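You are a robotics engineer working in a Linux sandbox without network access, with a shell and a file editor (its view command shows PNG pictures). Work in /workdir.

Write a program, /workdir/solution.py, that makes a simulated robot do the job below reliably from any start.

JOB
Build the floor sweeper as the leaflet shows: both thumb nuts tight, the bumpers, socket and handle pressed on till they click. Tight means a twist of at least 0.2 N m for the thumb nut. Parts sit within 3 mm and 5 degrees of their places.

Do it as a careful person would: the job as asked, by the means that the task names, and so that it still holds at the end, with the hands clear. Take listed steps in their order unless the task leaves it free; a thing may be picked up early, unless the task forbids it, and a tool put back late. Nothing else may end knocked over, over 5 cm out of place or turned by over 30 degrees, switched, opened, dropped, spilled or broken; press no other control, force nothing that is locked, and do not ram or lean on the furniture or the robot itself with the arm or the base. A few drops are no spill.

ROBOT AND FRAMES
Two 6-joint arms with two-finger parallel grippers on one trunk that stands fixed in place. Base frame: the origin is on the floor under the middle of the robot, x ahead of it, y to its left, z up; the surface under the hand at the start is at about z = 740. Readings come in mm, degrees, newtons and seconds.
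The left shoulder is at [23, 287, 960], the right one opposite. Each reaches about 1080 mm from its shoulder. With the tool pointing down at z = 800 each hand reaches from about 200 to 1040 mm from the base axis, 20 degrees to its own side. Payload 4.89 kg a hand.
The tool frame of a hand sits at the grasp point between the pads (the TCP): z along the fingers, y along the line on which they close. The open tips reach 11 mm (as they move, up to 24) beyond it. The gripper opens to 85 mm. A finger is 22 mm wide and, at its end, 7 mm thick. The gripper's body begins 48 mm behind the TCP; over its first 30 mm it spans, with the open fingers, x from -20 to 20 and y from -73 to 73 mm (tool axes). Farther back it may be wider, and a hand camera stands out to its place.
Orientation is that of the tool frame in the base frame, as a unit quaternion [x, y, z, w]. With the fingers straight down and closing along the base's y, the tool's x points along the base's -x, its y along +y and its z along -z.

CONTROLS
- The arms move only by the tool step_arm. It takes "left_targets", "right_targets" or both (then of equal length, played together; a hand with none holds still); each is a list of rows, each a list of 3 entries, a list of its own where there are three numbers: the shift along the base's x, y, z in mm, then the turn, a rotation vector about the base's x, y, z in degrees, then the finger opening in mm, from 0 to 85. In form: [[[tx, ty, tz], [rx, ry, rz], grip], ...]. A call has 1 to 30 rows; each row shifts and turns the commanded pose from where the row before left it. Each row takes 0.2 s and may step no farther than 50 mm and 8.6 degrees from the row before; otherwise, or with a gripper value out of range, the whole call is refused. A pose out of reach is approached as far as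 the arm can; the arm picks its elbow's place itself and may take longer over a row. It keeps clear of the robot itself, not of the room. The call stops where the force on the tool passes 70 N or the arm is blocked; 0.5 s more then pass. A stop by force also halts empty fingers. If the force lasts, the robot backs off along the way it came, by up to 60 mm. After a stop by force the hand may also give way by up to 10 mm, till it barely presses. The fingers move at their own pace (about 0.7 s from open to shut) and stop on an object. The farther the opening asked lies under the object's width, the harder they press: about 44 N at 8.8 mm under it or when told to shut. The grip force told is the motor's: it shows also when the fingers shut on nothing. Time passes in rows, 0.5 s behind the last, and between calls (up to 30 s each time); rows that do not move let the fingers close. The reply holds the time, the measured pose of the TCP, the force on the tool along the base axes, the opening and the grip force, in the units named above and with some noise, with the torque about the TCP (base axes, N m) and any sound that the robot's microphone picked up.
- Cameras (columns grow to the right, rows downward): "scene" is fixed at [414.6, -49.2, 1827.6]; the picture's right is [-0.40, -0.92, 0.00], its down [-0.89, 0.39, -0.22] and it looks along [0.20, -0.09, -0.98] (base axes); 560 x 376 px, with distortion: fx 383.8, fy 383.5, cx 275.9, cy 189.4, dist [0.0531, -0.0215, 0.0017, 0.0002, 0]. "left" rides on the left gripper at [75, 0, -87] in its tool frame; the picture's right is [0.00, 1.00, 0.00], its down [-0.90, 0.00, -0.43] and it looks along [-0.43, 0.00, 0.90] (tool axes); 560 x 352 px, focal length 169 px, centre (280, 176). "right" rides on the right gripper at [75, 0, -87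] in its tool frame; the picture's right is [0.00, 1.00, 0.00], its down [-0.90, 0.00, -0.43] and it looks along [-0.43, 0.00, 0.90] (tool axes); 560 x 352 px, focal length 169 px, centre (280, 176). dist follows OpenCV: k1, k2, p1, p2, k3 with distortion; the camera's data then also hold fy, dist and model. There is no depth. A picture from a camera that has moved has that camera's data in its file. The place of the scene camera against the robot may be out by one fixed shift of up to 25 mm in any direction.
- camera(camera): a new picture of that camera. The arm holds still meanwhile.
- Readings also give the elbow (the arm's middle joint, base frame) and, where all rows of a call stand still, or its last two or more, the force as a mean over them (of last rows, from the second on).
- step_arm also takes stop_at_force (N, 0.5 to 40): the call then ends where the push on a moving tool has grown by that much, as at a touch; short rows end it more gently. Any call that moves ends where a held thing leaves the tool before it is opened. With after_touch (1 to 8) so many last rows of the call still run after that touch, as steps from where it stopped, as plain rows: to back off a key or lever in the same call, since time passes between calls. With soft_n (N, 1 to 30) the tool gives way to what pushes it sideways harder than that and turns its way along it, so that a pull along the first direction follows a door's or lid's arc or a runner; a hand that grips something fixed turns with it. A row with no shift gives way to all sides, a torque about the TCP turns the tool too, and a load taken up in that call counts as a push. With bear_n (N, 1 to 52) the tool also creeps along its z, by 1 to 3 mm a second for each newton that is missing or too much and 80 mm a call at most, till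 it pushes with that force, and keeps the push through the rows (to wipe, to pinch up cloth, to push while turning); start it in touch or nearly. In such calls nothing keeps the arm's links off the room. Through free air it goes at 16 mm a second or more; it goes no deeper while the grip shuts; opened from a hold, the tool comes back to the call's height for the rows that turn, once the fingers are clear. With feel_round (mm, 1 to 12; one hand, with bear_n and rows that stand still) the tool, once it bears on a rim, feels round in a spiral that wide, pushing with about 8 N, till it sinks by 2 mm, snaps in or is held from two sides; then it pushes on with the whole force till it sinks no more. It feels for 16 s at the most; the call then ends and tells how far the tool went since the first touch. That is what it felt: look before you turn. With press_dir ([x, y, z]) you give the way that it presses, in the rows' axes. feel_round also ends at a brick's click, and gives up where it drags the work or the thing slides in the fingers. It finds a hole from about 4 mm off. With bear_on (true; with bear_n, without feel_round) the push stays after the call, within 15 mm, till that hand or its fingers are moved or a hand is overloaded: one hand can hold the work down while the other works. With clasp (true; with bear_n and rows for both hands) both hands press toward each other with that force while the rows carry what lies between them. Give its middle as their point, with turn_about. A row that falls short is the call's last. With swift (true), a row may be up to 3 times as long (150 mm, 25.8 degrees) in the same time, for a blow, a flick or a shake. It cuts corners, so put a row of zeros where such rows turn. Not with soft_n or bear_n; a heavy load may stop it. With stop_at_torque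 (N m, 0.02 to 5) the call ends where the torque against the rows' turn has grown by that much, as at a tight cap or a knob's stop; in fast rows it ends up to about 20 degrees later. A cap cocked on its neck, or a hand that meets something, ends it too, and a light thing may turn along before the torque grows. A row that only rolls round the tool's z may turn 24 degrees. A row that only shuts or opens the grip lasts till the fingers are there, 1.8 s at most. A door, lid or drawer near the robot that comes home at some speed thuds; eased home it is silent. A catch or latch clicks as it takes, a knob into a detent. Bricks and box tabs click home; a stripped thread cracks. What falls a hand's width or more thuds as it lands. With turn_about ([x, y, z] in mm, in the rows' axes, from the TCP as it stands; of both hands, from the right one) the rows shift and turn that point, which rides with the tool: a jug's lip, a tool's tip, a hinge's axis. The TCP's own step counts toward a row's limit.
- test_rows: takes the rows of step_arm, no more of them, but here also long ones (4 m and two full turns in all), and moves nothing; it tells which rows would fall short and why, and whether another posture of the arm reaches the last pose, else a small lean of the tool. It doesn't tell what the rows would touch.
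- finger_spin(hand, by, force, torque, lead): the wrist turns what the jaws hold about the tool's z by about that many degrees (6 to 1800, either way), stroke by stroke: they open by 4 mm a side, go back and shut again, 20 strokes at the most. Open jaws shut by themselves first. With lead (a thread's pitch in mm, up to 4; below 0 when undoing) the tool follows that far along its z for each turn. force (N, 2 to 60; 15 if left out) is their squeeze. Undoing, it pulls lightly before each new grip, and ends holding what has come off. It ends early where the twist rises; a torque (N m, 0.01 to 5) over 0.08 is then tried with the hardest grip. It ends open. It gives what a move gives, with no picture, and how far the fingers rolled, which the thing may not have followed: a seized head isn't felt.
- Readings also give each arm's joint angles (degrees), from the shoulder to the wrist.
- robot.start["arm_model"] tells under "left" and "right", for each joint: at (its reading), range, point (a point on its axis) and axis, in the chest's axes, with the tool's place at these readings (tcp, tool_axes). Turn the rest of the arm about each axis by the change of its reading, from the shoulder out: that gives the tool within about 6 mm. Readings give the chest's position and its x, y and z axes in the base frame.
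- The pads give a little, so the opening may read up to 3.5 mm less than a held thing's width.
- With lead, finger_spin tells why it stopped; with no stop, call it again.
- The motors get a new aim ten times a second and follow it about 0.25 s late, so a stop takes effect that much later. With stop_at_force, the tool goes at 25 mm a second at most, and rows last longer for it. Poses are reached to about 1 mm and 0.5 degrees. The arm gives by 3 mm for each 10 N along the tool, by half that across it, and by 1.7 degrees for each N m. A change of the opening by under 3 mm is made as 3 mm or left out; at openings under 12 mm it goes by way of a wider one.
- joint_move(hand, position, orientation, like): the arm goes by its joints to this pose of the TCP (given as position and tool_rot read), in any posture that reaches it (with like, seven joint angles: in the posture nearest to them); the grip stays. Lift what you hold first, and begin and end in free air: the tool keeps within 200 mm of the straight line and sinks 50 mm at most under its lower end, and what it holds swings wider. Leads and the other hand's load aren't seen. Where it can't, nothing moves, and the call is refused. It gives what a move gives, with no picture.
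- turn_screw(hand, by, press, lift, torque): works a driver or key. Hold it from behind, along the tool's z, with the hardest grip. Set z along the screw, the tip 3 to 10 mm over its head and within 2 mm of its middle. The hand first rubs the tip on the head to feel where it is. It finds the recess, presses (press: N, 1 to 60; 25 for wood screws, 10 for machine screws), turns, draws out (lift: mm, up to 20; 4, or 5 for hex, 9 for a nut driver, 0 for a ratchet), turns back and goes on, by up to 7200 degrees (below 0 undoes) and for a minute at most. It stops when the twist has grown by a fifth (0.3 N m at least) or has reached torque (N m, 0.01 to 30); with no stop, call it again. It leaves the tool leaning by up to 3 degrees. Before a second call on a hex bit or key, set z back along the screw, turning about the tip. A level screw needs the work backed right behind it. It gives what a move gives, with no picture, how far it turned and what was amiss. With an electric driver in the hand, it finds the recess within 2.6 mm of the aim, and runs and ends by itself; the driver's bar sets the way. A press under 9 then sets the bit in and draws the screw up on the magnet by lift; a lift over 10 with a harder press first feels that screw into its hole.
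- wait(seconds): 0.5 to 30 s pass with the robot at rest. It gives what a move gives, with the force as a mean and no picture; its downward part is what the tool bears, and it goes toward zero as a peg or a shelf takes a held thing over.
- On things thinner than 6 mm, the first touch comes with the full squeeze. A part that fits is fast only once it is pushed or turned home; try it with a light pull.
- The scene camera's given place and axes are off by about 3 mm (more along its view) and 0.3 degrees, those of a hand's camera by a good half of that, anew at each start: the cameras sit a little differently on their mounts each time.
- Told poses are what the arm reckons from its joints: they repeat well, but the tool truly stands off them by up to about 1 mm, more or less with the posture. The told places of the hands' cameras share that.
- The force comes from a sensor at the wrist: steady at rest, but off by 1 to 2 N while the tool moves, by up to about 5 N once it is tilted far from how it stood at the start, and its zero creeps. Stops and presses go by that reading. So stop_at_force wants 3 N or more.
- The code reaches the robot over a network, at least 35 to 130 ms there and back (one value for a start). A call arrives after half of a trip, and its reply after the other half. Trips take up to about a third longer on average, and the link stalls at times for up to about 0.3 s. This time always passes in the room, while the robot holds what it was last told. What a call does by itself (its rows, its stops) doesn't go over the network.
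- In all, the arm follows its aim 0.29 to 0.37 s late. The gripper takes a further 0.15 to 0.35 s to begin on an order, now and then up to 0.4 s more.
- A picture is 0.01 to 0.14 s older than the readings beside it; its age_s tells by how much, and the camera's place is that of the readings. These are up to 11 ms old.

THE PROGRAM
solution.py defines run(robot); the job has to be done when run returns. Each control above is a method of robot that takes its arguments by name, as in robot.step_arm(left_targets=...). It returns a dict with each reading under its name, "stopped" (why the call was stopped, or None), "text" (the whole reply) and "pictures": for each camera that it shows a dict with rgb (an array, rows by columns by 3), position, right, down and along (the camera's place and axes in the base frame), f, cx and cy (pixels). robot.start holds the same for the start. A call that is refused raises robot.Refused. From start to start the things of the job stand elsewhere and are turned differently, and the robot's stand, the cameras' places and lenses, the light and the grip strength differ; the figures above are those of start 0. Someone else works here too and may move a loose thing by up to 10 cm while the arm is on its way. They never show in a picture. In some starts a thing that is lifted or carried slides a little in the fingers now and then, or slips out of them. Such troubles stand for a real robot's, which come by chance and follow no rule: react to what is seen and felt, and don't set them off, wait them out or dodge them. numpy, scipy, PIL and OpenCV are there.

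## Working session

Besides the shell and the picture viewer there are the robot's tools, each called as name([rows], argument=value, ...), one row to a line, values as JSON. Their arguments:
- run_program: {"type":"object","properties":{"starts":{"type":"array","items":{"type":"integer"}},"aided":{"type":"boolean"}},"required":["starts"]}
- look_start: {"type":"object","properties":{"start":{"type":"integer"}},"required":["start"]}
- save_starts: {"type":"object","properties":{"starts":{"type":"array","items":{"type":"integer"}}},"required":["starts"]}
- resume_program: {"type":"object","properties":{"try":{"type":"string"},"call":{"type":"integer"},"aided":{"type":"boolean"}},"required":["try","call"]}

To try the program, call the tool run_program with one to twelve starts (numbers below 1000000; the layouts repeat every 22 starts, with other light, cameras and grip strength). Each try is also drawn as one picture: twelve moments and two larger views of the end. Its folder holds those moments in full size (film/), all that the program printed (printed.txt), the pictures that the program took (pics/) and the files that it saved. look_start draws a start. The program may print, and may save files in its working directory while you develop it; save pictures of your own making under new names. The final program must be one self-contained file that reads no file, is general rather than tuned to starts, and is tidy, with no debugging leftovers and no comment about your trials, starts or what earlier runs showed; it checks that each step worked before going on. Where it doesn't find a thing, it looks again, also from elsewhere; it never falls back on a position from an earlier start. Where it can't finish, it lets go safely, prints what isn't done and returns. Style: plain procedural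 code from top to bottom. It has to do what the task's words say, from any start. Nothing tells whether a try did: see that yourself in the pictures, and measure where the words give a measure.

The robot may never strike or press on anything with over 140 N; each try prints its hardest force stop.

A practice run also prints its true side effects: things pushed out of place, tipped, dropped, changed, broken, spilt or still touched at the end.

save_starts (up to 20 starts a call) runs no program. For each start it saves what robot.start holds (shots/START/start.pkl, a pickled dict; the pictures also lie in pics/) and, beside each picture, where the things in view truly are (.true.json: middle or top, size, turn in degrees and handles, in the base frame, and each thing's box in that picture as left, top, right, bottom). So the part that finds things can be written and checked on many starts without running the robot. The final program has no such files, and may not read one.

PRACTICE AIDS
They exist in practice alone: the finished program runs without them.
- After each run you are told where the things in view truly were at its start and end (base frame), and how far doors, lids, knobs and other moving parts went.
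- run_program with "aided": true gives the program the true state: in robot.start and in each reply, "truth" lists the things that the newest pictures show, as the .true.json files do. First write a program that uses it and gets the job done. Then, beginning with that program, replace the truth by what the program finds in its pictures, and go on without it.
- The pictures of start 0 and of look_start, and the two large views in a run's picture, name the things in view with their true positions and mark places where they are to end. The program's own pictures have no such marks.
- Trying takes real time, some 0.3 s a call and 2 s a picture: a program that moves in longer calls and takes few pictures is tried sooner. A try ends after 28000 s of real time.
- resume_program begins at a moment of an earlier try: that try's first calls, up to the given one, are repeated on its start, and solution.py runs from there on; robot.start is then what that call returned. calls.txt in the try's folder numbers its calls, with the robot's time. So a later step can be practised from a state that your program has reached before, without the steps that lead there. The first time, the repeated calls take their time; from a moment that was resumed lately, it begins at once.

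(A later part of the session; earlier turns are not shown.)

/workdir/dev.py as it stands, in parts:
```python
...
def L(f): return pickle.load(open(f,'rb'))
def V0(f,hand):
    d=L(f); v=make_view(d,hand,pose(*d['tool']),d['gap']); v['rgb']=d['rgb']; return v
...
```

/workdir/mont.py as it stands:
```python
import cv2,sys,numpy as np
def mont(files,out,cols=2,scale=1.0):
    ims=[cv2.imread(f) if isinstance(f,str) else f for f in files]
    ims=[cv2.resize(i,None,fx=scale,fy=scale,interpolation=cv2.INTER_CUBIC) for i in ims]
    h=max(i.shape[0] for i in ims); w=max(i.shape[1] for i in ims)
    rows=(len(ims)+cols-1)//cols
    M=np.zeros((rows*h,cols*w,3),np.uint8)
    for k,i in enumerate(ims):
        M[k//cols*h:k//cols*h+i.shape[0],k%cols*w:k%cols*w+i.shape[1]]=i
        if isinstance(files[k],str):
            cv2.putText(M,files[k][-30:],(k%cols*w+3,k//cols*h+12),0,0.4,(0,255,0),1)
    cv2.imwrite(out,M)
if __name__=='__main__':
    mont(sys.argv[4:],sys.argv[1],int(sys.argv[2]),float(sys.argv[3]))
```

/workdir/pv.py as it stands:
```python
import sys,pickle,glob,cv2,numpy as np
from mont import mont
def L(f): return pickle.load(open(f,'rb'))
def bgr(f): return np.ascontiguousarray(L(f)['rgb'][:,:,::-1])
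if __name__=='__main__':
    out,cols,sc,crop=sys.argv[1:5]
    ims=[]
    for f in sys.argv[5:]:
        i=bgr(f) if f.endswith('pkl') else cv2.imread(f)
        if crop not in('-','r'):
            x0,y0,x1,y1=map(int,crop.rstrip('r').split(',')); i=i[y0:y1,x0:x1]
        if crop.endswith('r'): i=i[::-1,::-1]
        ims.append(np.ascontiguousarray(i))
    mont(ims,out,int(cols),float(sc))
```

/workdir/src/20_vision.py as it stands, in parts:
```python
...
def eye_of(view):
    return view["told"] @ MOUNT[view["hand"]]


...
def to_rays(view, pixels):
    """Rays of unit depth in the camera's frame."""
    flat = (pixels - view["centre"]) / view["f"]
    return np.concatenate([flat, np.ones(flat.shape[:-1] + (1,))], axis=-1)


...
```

View /workdir/v/a.png

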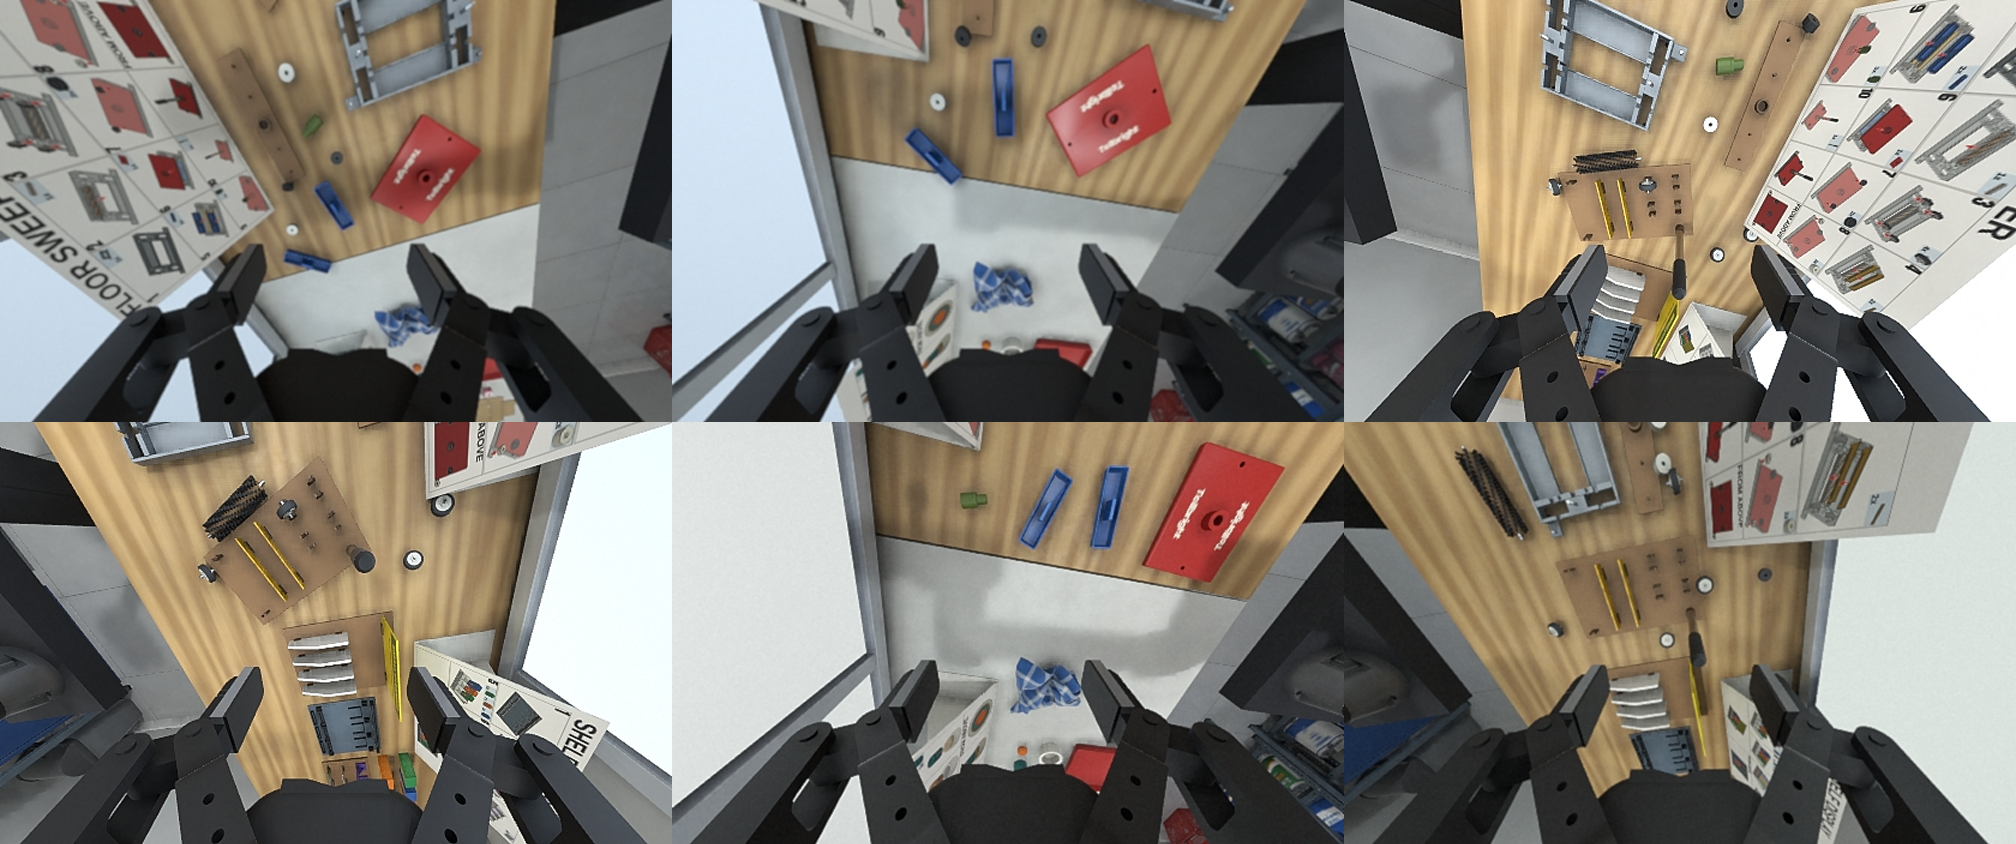

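```bash
cd /workdir && cat > t4.py <<'E'
from dev import *
ims=[]
for s,k,box in ((9,4,(100,0,380,176)),(9,9,(280,0,560,176)),(8,4,(60,0,340,176)),(9,8,(280,0,560,176))):
    f=glob.glob(f'runs/005_start{s}/00{k}_sv*.pkl')[0]; ims.append(cv2.resize(L(f)['rgb'][box[1]:box[3],box[0]:box[2],::-1],None,fx=3,fy=3,interpolation=cv2.INTER_CUBIC))
for s,box in ((3,(0,40,280,216)),(2,(280,60,560,236))):
    ims.append(cv2.resize(cv2.imread(f'shots/{s}/pics/000_scene.png')[box[1]:box[3],box[0]:box[2]],None,fx=3,fy=3,interpolation=cv2.INTER_CUBIC))
mont(ims,'v/a.png',2)
v=V0('runs/005_start9/008_sv_right.pkl','right'); e=eye_of(v)
r=e[:3,:3]@to_rays(v,np.array([302.5,104])); b=e[:3,3]+r*(740-e[2,3])/r[2]; print(b)
r=e[:3,:3]@to_rays(v,np.array([491,92.5])); 
for z in (1020,1040,1060,1080): print(e[:3,3]+r*(z-e[2,3])/r[2])
E
python3 t4.py; cat geo0.py; cat shapefit.py | head -50
```

```text
[ 866.1  -284.45  740.  ]
[ 998.4  -286.65 1020.  ]
[ 976.03 -282.99 1040.  ]
[ 953.66 -279.33 1060.  ]
[ 931.3  -275.67 1080.  ]
from pv import *
def K(d): return np.array([d['right'],d['down'],d['along']])
def ray(d,u,v):
    r=K(d).T@np.array([(u-d['cx'])/d['f'],(v-d['cy'])/d['f'],1]); return r/np.linalg.norm(r)
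def tri(obs):
    A=np.zeros((3,3));b=np.zeros(3)
    for d,u,v in obs:
        r=ray(d,u,v);M=np.eye(3)-np.outer(r,r);A+=M;b+=M@d['position']
    return np.linalg.solve(A,b)
def rect(d,o,ex,ey,x0,x1,y0,y1,s=10,grid=10):
    X,Y=np.meshgrid(x0+(np.arange(int((x1-x0)*s))+.5)/s,y1-(np.arange(int((y1-y0)*s))+.5)/s)
    P=np.array(o)+X[...,None]*np.array(ex)+Y[...,None]*np.array(ey)
    c=(P-d['position'])@K(d).T
    im=cv2.remap(np.ascontiguousarray(d['rgb'][:,:,::-1]),(c[...,0]/c[...,2]*d['f']+d['cx']-.5).astype('f'),(c[...,1]/c[...,2]*d['f']+d['cy']-.5).astype('f'),cv2.INTER_CUBIC)
    for x in range(int(np.ceil(x0/grid))*grid,int(x1),grid):
        cv2.putText(im,str(x),(int((x-x0)*s)-8,12),0,.4,(0,255,0))
        for y in range(int(np.ceil(y0/grid))*grid,int(y1),grid):
            cv2.drawMarker(im,(int((x-x0)*s),int((y1-y)*s)),(0,255,0),0,5)
            cv2.putText(im,str(y),(0,int((y1-y)*s)+4),0,.4,(0,255,0))
    return im
from dev import *
def sample_index(shape):
    C=shape['corners']; out=[]
    for p,t in zip(shape['point'],shape['tangent']):
        off=0;best=None
        for c,_ in shape['solids']:
            d=c-p; s=d@t; perp=np.linalg.norm(d-s[:,None]*t,axis=1); on=np.flatnonzero(perp<1e-6)
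            a=[i for i in on if s[i]<0]; b=[i for i in on if s[i]>0]
            if a and b: best=(off+a[0],off+b[0],-s[a[0]]/(s[b[0]]-s[a[0]])); break
            off+=len(c)
        out.append(best)
    o=np.array(out); return o[:,0].astype(int),o[:,1].astype(int),o[:,2:]
def shapefit(groups,build,P,free,mounts=False,reaches=(5,3,2,2,1.5,1.5),spacing=1.5,sig=1.5):
    """groups: list of [views, place, leeway]"""
    P0=dict(P); G0=[g[1].copy() for g in groups]; ng=len(groups); n=6*ng+12+len(free)
    prior=1/np.concatenate([g[2] for g in groups]+[[3,3,3,.3,.3,.3]*2 if mounts else [1e-4]*12,[sig]*len(free)])**2
    for reach in reaches:
        shape=model(build(P),spacing); I,J,T=sample_index(shape)
        dP=[]
        for k in free:
            Q=dict(P);Q[k]+=1e-3; dC=(np.vstack([c for c,_ in build(Q)])-shape['corners'])/1e-3; dP.append(dC[I]*(1-T)+dC[J]*T)
        dP=np.array(dP).reshape(len(free),len(I),3)
        E=[[(visible_edges(v,shape,g[1],())[0],find_edges(v,shape,g[1],(),reach)) for v in g[0]] for g in groups]
        acc=np.zeros(len(free))
        for it in range(4):
            st=np.concatenate([offset_of(g[1],g0) for g,g0 in zip(groups,G0)]+[offset_of(MOUNT[h],np.eye(4))*mounts for h in HANDS]+[[P[k]-P0[k] for k in free]])
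            M=np.diag(prior);b=-prior*st; es=[];ws=[]
            for gi,g in enumerate(groups):
                for v,(idx,e) in zip(g[0],E[gi]):
                    if not len(idx): continue
                    e=(e[0]+np.einsum('k,knj->nj',acc,dP[:,idx]),)+e[1:]
                    err,bb,bm=edge_rows(v,g[1],e,g[1]); A=np.zeros((len(err),n)); A[:,6*gi:6*gi+6]=bb; hi=HANDS.index(v['hand']); A[:,6*ng+6*hi:6*ng+6*hi+6]=bm
                    A[:,6*ng+12:]=np.einsum('nj,knj->nk',bb[:,:3]@g[1][:3,:3],dP[:,idx])
                    w=e[3]/(1+(err/(.4*reach))**2)**1.5; M+=A.T@(A*w[:,None]); b+=A.T@(w*err); es.append(err);ws.append(w)
            s=np.linalg.solve(M,b)
            for gi,g in enumerate(groups): g[1]=nudged(g[1],s[6*gi:6*gi+6])
            if mounts:
                for hi,h in enumerate(HANDS): c=s[6*ng+6*hi:][:6]; MOUNT[h]=MOUNT[h]@pose(c[:3],turn(c[3:]))
            for k,d in zip(free,s[6*ng+12:]): P[k]+=d
            acc+=s[6*ng+12:]
    es=np.concatenate(es);ws=np.concatenate(ws); sd=np.sqrt(np.diag(np.linalg.inv(M)))[6*ng+12:]
    print('n',len(es),'med err',np.median(abs(es[ws>.05])).round(3),' '.join('%s=%.2f(%.2f)'%(k,P[k],d) for k,d in zip(free,sd)))
    for g in groups: print('  pose',g[1][:3,3],turn_of(g[1][:3,:3]))
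    if mounts: print('  mounts',[offset_of(MOUNT[h],np.eye(4)) for h in HANDS])
    return model(build(P),spacing)
def chassis_b(P):
    g=P; top=g['top']; lo=g['lo']; S=[]
    for s in(-1,1):
        S+=[box((-g['xo'],g['xo']),(s*g['yi'],s*g['yo']),(lo,top),GREY),box((-g['x1'],g['x1']),(s*g['lip'],s*g['yi']),(lo,g['floor']),GREY),
            box((-g['x1'],g['x1']),(s*g['lip'],s*g['lip2']),(lo,g['liph']),GREY),
```

View /workdir/v/a.png

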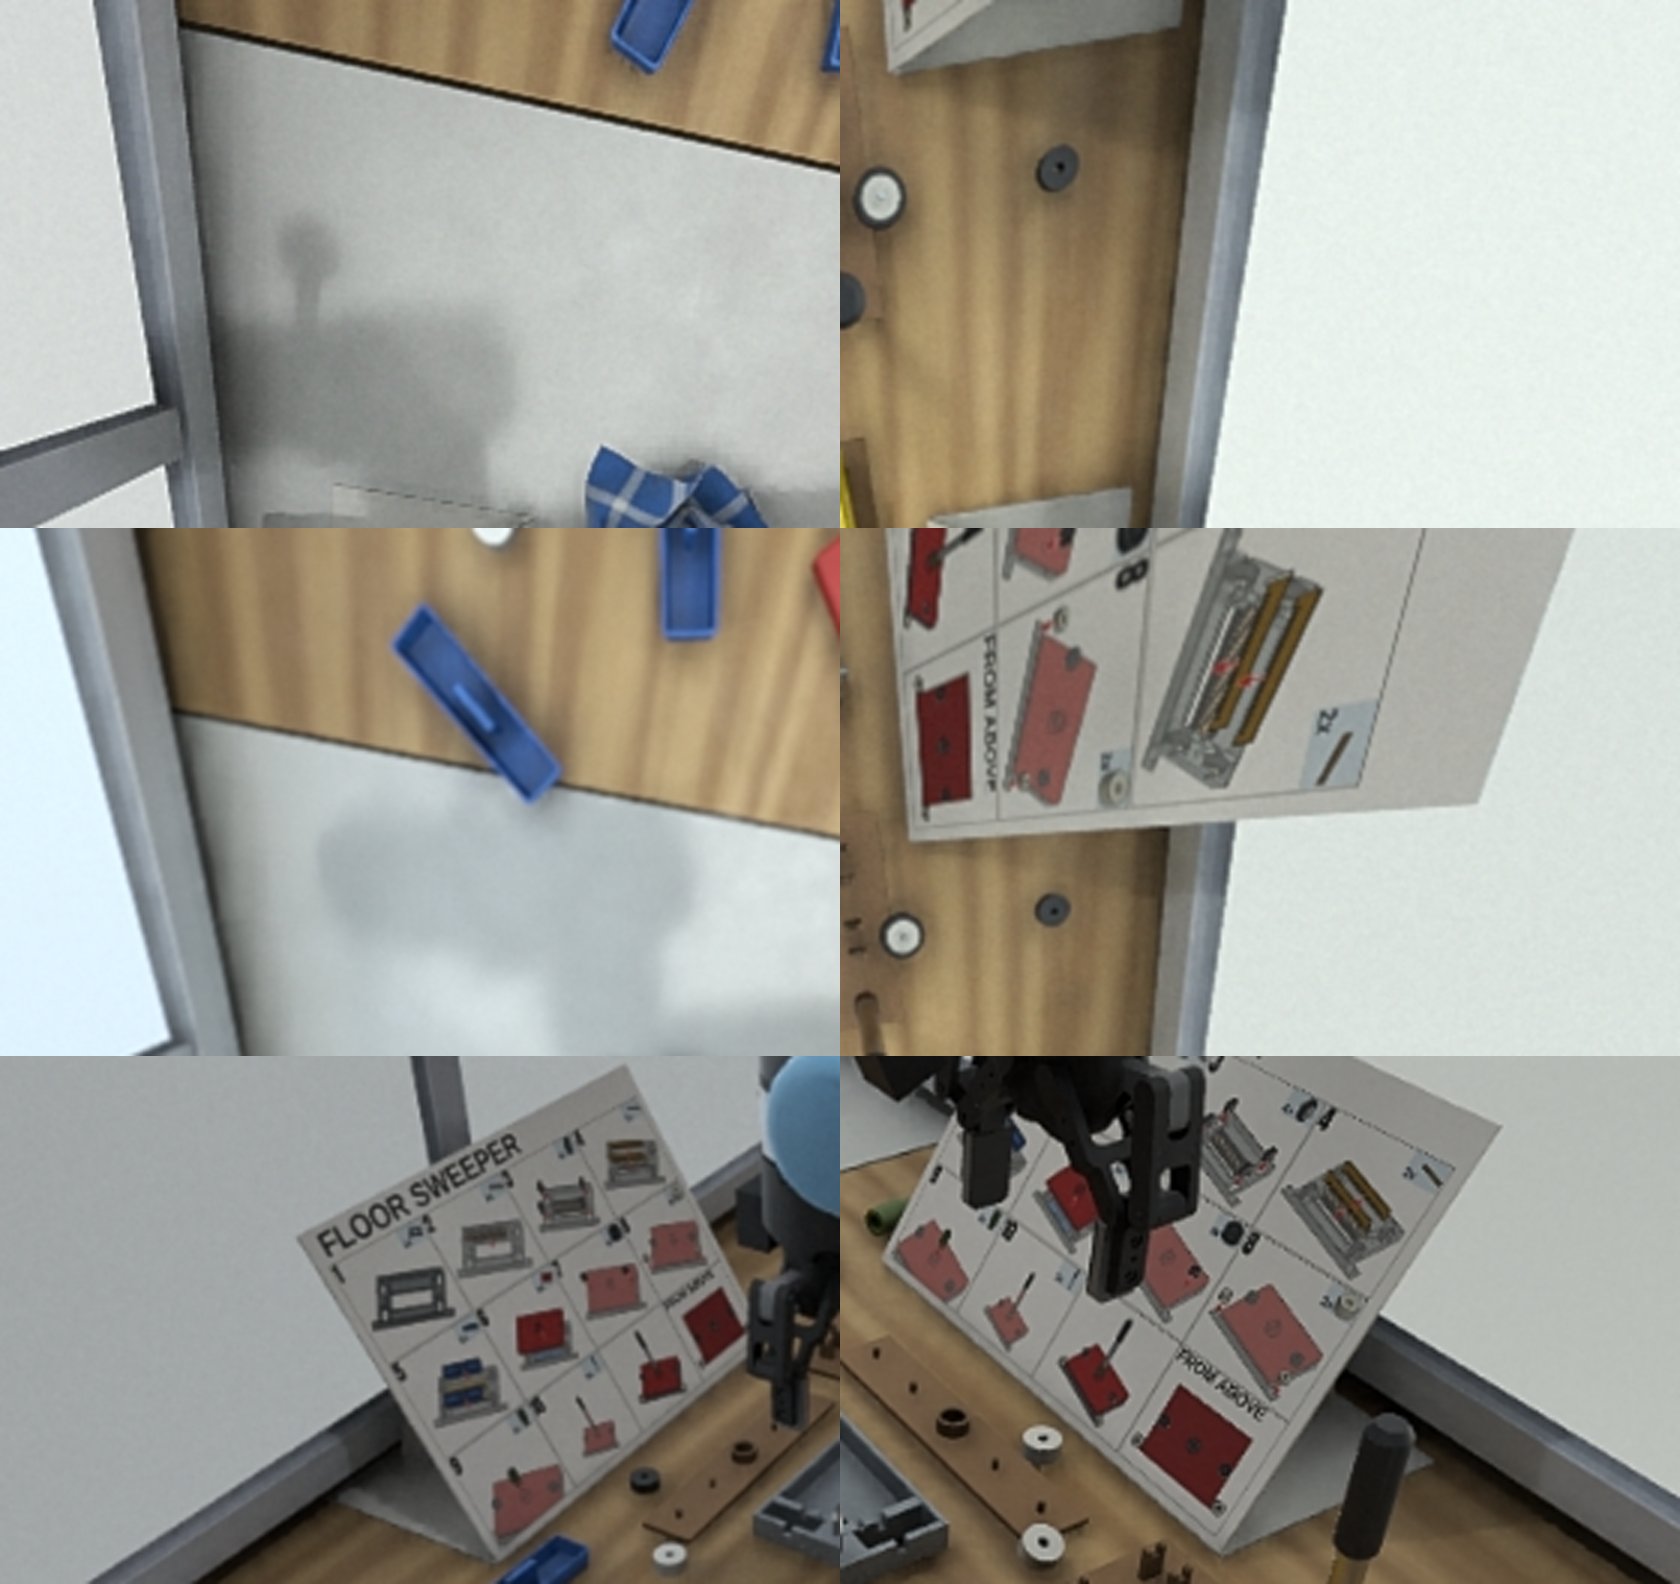

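```bash
cd /workdir && cut -c1-150 runs/005_start9/printed.txt | sed -n 11,75p | sed 's/ T=.*gap/ gap/'; python3 - <<'E'
import pickle
st=pickle.load(open('/workdir/shots/0/start.pkl','rb')); print(st.keys())
E
```

```text
[0, 0, 0] 1 {} right t=38.0 p=[349.6, -150.6, 800.6] F=[-0.2, -0.5, 0.2] gap=0.0 gf=34.9 stop=None
[0.2, 0, 0] 1 {} right t=38.9 p=[349.6, -150.6, 800.6] F=[-0.1, -0.3, 0.1] gap=0.0 gf=35.4 stop=None
[0.2, 0, 0] 1 {} right t=39.8 p=[349.6, -150.6, 800.6] F=[-0.1, -0.5, 0.4] gap=0.0 gf=35.6 stop=None
[-0.2, 0, 0] 1 {} right t=40.8 p=[349.7, -150.6, 800.6] F=[-0.1, -0.5, 0.1] gap=0.0 gf=36.3 stop=None
[-0.2, 0, 0] 1 {} right t=41.7 p=[349.6, -150.6, 800.6] F=[0.0, -0.3, 0.4] gap=0.0 gf=35.5 stop=None
[0, 0.5, 0] 1 {} right t=42.6 p=[349.7, -149.5, 800.5] F=[-0.2, -0.5, 0.1] gap=0.0 gf=35.7 stop=None
[0, -0.5, 0] 1 {} right t=43.5 p=[349.5, -150.6, 800.7] F=[-0.2, -0.1, 0.2] gap=0.0 gf=36.0 stop=None
[0, 0, 0.3] 1 {} right t=44.4 p=[349.5, -150.5, 800.8] F=[0.0, -0.2, 0.4] gap=0.0 gf=35.4 stop=None
[0, 0, -0.3] 1 {} right t=45.3 p=[349.5, -150.5, 800.8] F=[0.2, -0.4, 0.2] gap=0.0 gf=35.4 stop=None
[1, 0, 0] 1 {} right t=46.2 p=[350.6, -150.8, 800.8] F=[-0.5, -0.4, 0.0] gap=0.0 gf=35.7 stop=None
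[-1, 0, 0] 1 {} right t=47.4 p=[349.3, -150.5, 800.5] F=[-0.1, 0.1, 0.3] gap=0.0 gf=35.7 stop=None
[5, 0, 0] 1 {} right t=48.3 p=[355.1, -150.1, 800.6] F=[-0.1, -0.1, 0.2] gap=0.0 gf=35.8 stop=None
[-5, 0, 0] 1 {} right t=49.2 p=[349.3, -150.5, 800.3] F=[0.2, -0.3, 0.3] gap=0.0 gf=35.6 stop=None
[0, 20, 0] 1 {} right t=50.1 p=[349.9, -130.4, 800.5] F=[-0.2, -0.8, -0.2] gap=0.0 gf=35.1 stop=None
[0, -20, 0] 1 {} right t=51.0 p=[349.9, -150.2, 800.3] F=[0.0, -0.1, 0.3] gap=0.0 gf=35.7 stop=None
[0, 0, 0] 1 {} right t=52.0 p=[349.9, -149.9, 800.3] F=[-0.2, 0.2, 0.2] gap=0.0 gf=35.5 stop=None
[0, 0, -20] 1 {} right t=53.1 p=[350.3, -150.1, 780.0] F=[-0.5, -0.1, 0.3] gap=0.0 gf=35.3 stop=None
[0, 0, 20] 1 {} right t=54.0 p=[349.9, -150.1, 800.2] F=[-0.1, -0.1, -0.1] gap=0.0 gf=35.2 stop=None
STOP stopped in row 9 (right hand): the force on the tool changed by as much as was asked; the commanded pose now lies on the row's line, as far along
[0, 0, -5] 10 {'stop_at_force': 4} right t=56.5 p=[349.5, -149.7, 763.9] F=[0.2, 0.1, 0.1] gap=0.0 gf=35.4 stop=stopped in row 9 
clock: 56.5
left_position: [420.1, 539.9, 1099.8]
left_tool_rot: [-0.002, 1.0, 0.0, -0.001]
left_force: [0.3, -0.3, 0.0]
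left_wrist_torque: [0.03, 0.04, -0.01]
left_finger_gap: 85.1
left_finger_force: 0.1
left_joint angles: [-39.0, -18.6, 0.0, 111.6, 92.9, 90.1, -38.9]
left_elbow: [-41.1, 328.9, 1362.9]
right_position: [349.5, -149.7, 763.9]
right_tool_rot: [-0.002, 1.0, 0.0, -0.001]
right_force: [0.2, 0.1, 0.1]
right_wrist_torque: [-0.01, 0.01, 0.0]
right_finger_gap: 0.0
right_finger_force: 35.4
right_joint angles: [23.2, 16.5, 0.0, 140.7, 157.1, 89.9, 23.0]
right_elbow: [168.0, -365.8, 1367.0]
right joints allow a turn about the tool's z of: [150.0, -190.0]
chest position: [-0.0, 0.0, 960.0]
chest axes: [[1.0, 0.0, 0.0], [0.0, 1.0, 0.0], [0.0, 0.0, 1.0]]
stopped in row 9 (right hand): the force on the tool changed by as much as was asked; the commanded pose now lies on the row's line, as far along as t
[0, 0, 0] 3 {} right t=57.8 p=[349.4, -149.8, 763.9] F=[0.3, 0.3, 0.3] gap=0.0 gf=35.4 stop=None
[0, 0, 0.5] 1 {} right t=58.7 p=[349.4, -149.8, 763.9] F=[0.3, 0.4, 0.0] gap=0.0 gf=35.9 stop=None
[0, 0, 0.5] 1 {} right t=59.7 p=[349.5, -149.9, 765.1] F=[0.3, 0.1, -0.1] gap=0.0 gf=35.5 stop=None
[0, 0, 0.5] 1 {} right t=60.6 p=[349.5, -149.8, 765.1] F=[0.0, 0.0, -0.1] gap=0.0 gf=35.6 stop=None
[0, 0, 3] 1 {} right t=61.5 p=[349.5, -149.7, 768.0] F=[-0.3, -0.2, -0.1] gap=0.0 gf=35.5 stop=None
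STOP stopped in row 7 (right hand): the force on the tool changed by as much as was asked; the commanded pose now lies on the row's line, as far along
[0, 0, -1] 10 {'stop_at_force': 3} right t=63.5 p=[349.6, -149.6, 763.9] F=[-0.6, 0.2, 0.5] gap=0.0 gf=35.5 stop=stopped in ro
[0, 0, 0] 3 {} right t=64.8 p=[349.6, -149.6, 763.9] F=[-0.4, 0.1, 0.4] gap=0.0 gf=35.5 stop=None
[0, 0, -1] 1 {} right t=65.7 p=[349.6, -149.6, 763.8] F=[-1.1, -0.3, 3.0] gap=0.0 gf=35.7 stop=None
[0, 0, -2] 1 {} right t=66.6 p=[349.6, -149.6, 763.8] F=[-2.5, -1.0, 9.1] gap=0.0 gf=35.4 stop=None
[0, 0, 10] 1 {} right t=67.5 p=[349.6, -150.0, 771.0] F=[0.0, -0.3, -0.2] gap=0.0 gf=35.5 stop=None
[0, 0, 0] 3 {'bear_n': 15} right t=68.8 p=[349.2, -150.1, 763.8] F=[-4.1, -2.3, 21.0] gap=0.0 gf=35.2 stop=None
clock: 68.8
left_position: [419.7, 540.0, 1099.9]
left_tool_rot: [-0.002, 1.0, 0.0, -0.001]
left_force: [0.1, -0.3, 0.0]
left_mean force: [0.2, -0.3, -0.05]
left_wrist_torque: [0.04, 0.01, -0.01]
left_finger_gap: 85.1
left_finger_force: 0.0
left_joint angles: [-39.0, -18.6, 0.0, 111.6, 92.9, 90.1, -38.9]
left_elbow: [-41.1, 328.9, 1362.9]
right_position: [349.2, -150.1, 763.8]
right_tool_rot: [-0.002, 1.0, 0.0, 0.0]
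dict_keys(['stopped', 'text', 'clock', 'left_position', 'left_tool_rot', 'left_force', 'left_wrist_torque', 'left_finger_gap', 'left_finger_force', 'left_joint angles', 'left_elbow', 'right_position', 'right_tool_rot', 'right_force', 'right_wrist_torque', 'right_finger_gap', 'right_finger_force', 'right_joint angles', 'right_elbow', 'chest position', 'chest axes', 'pictures', 'arm_model'])
```

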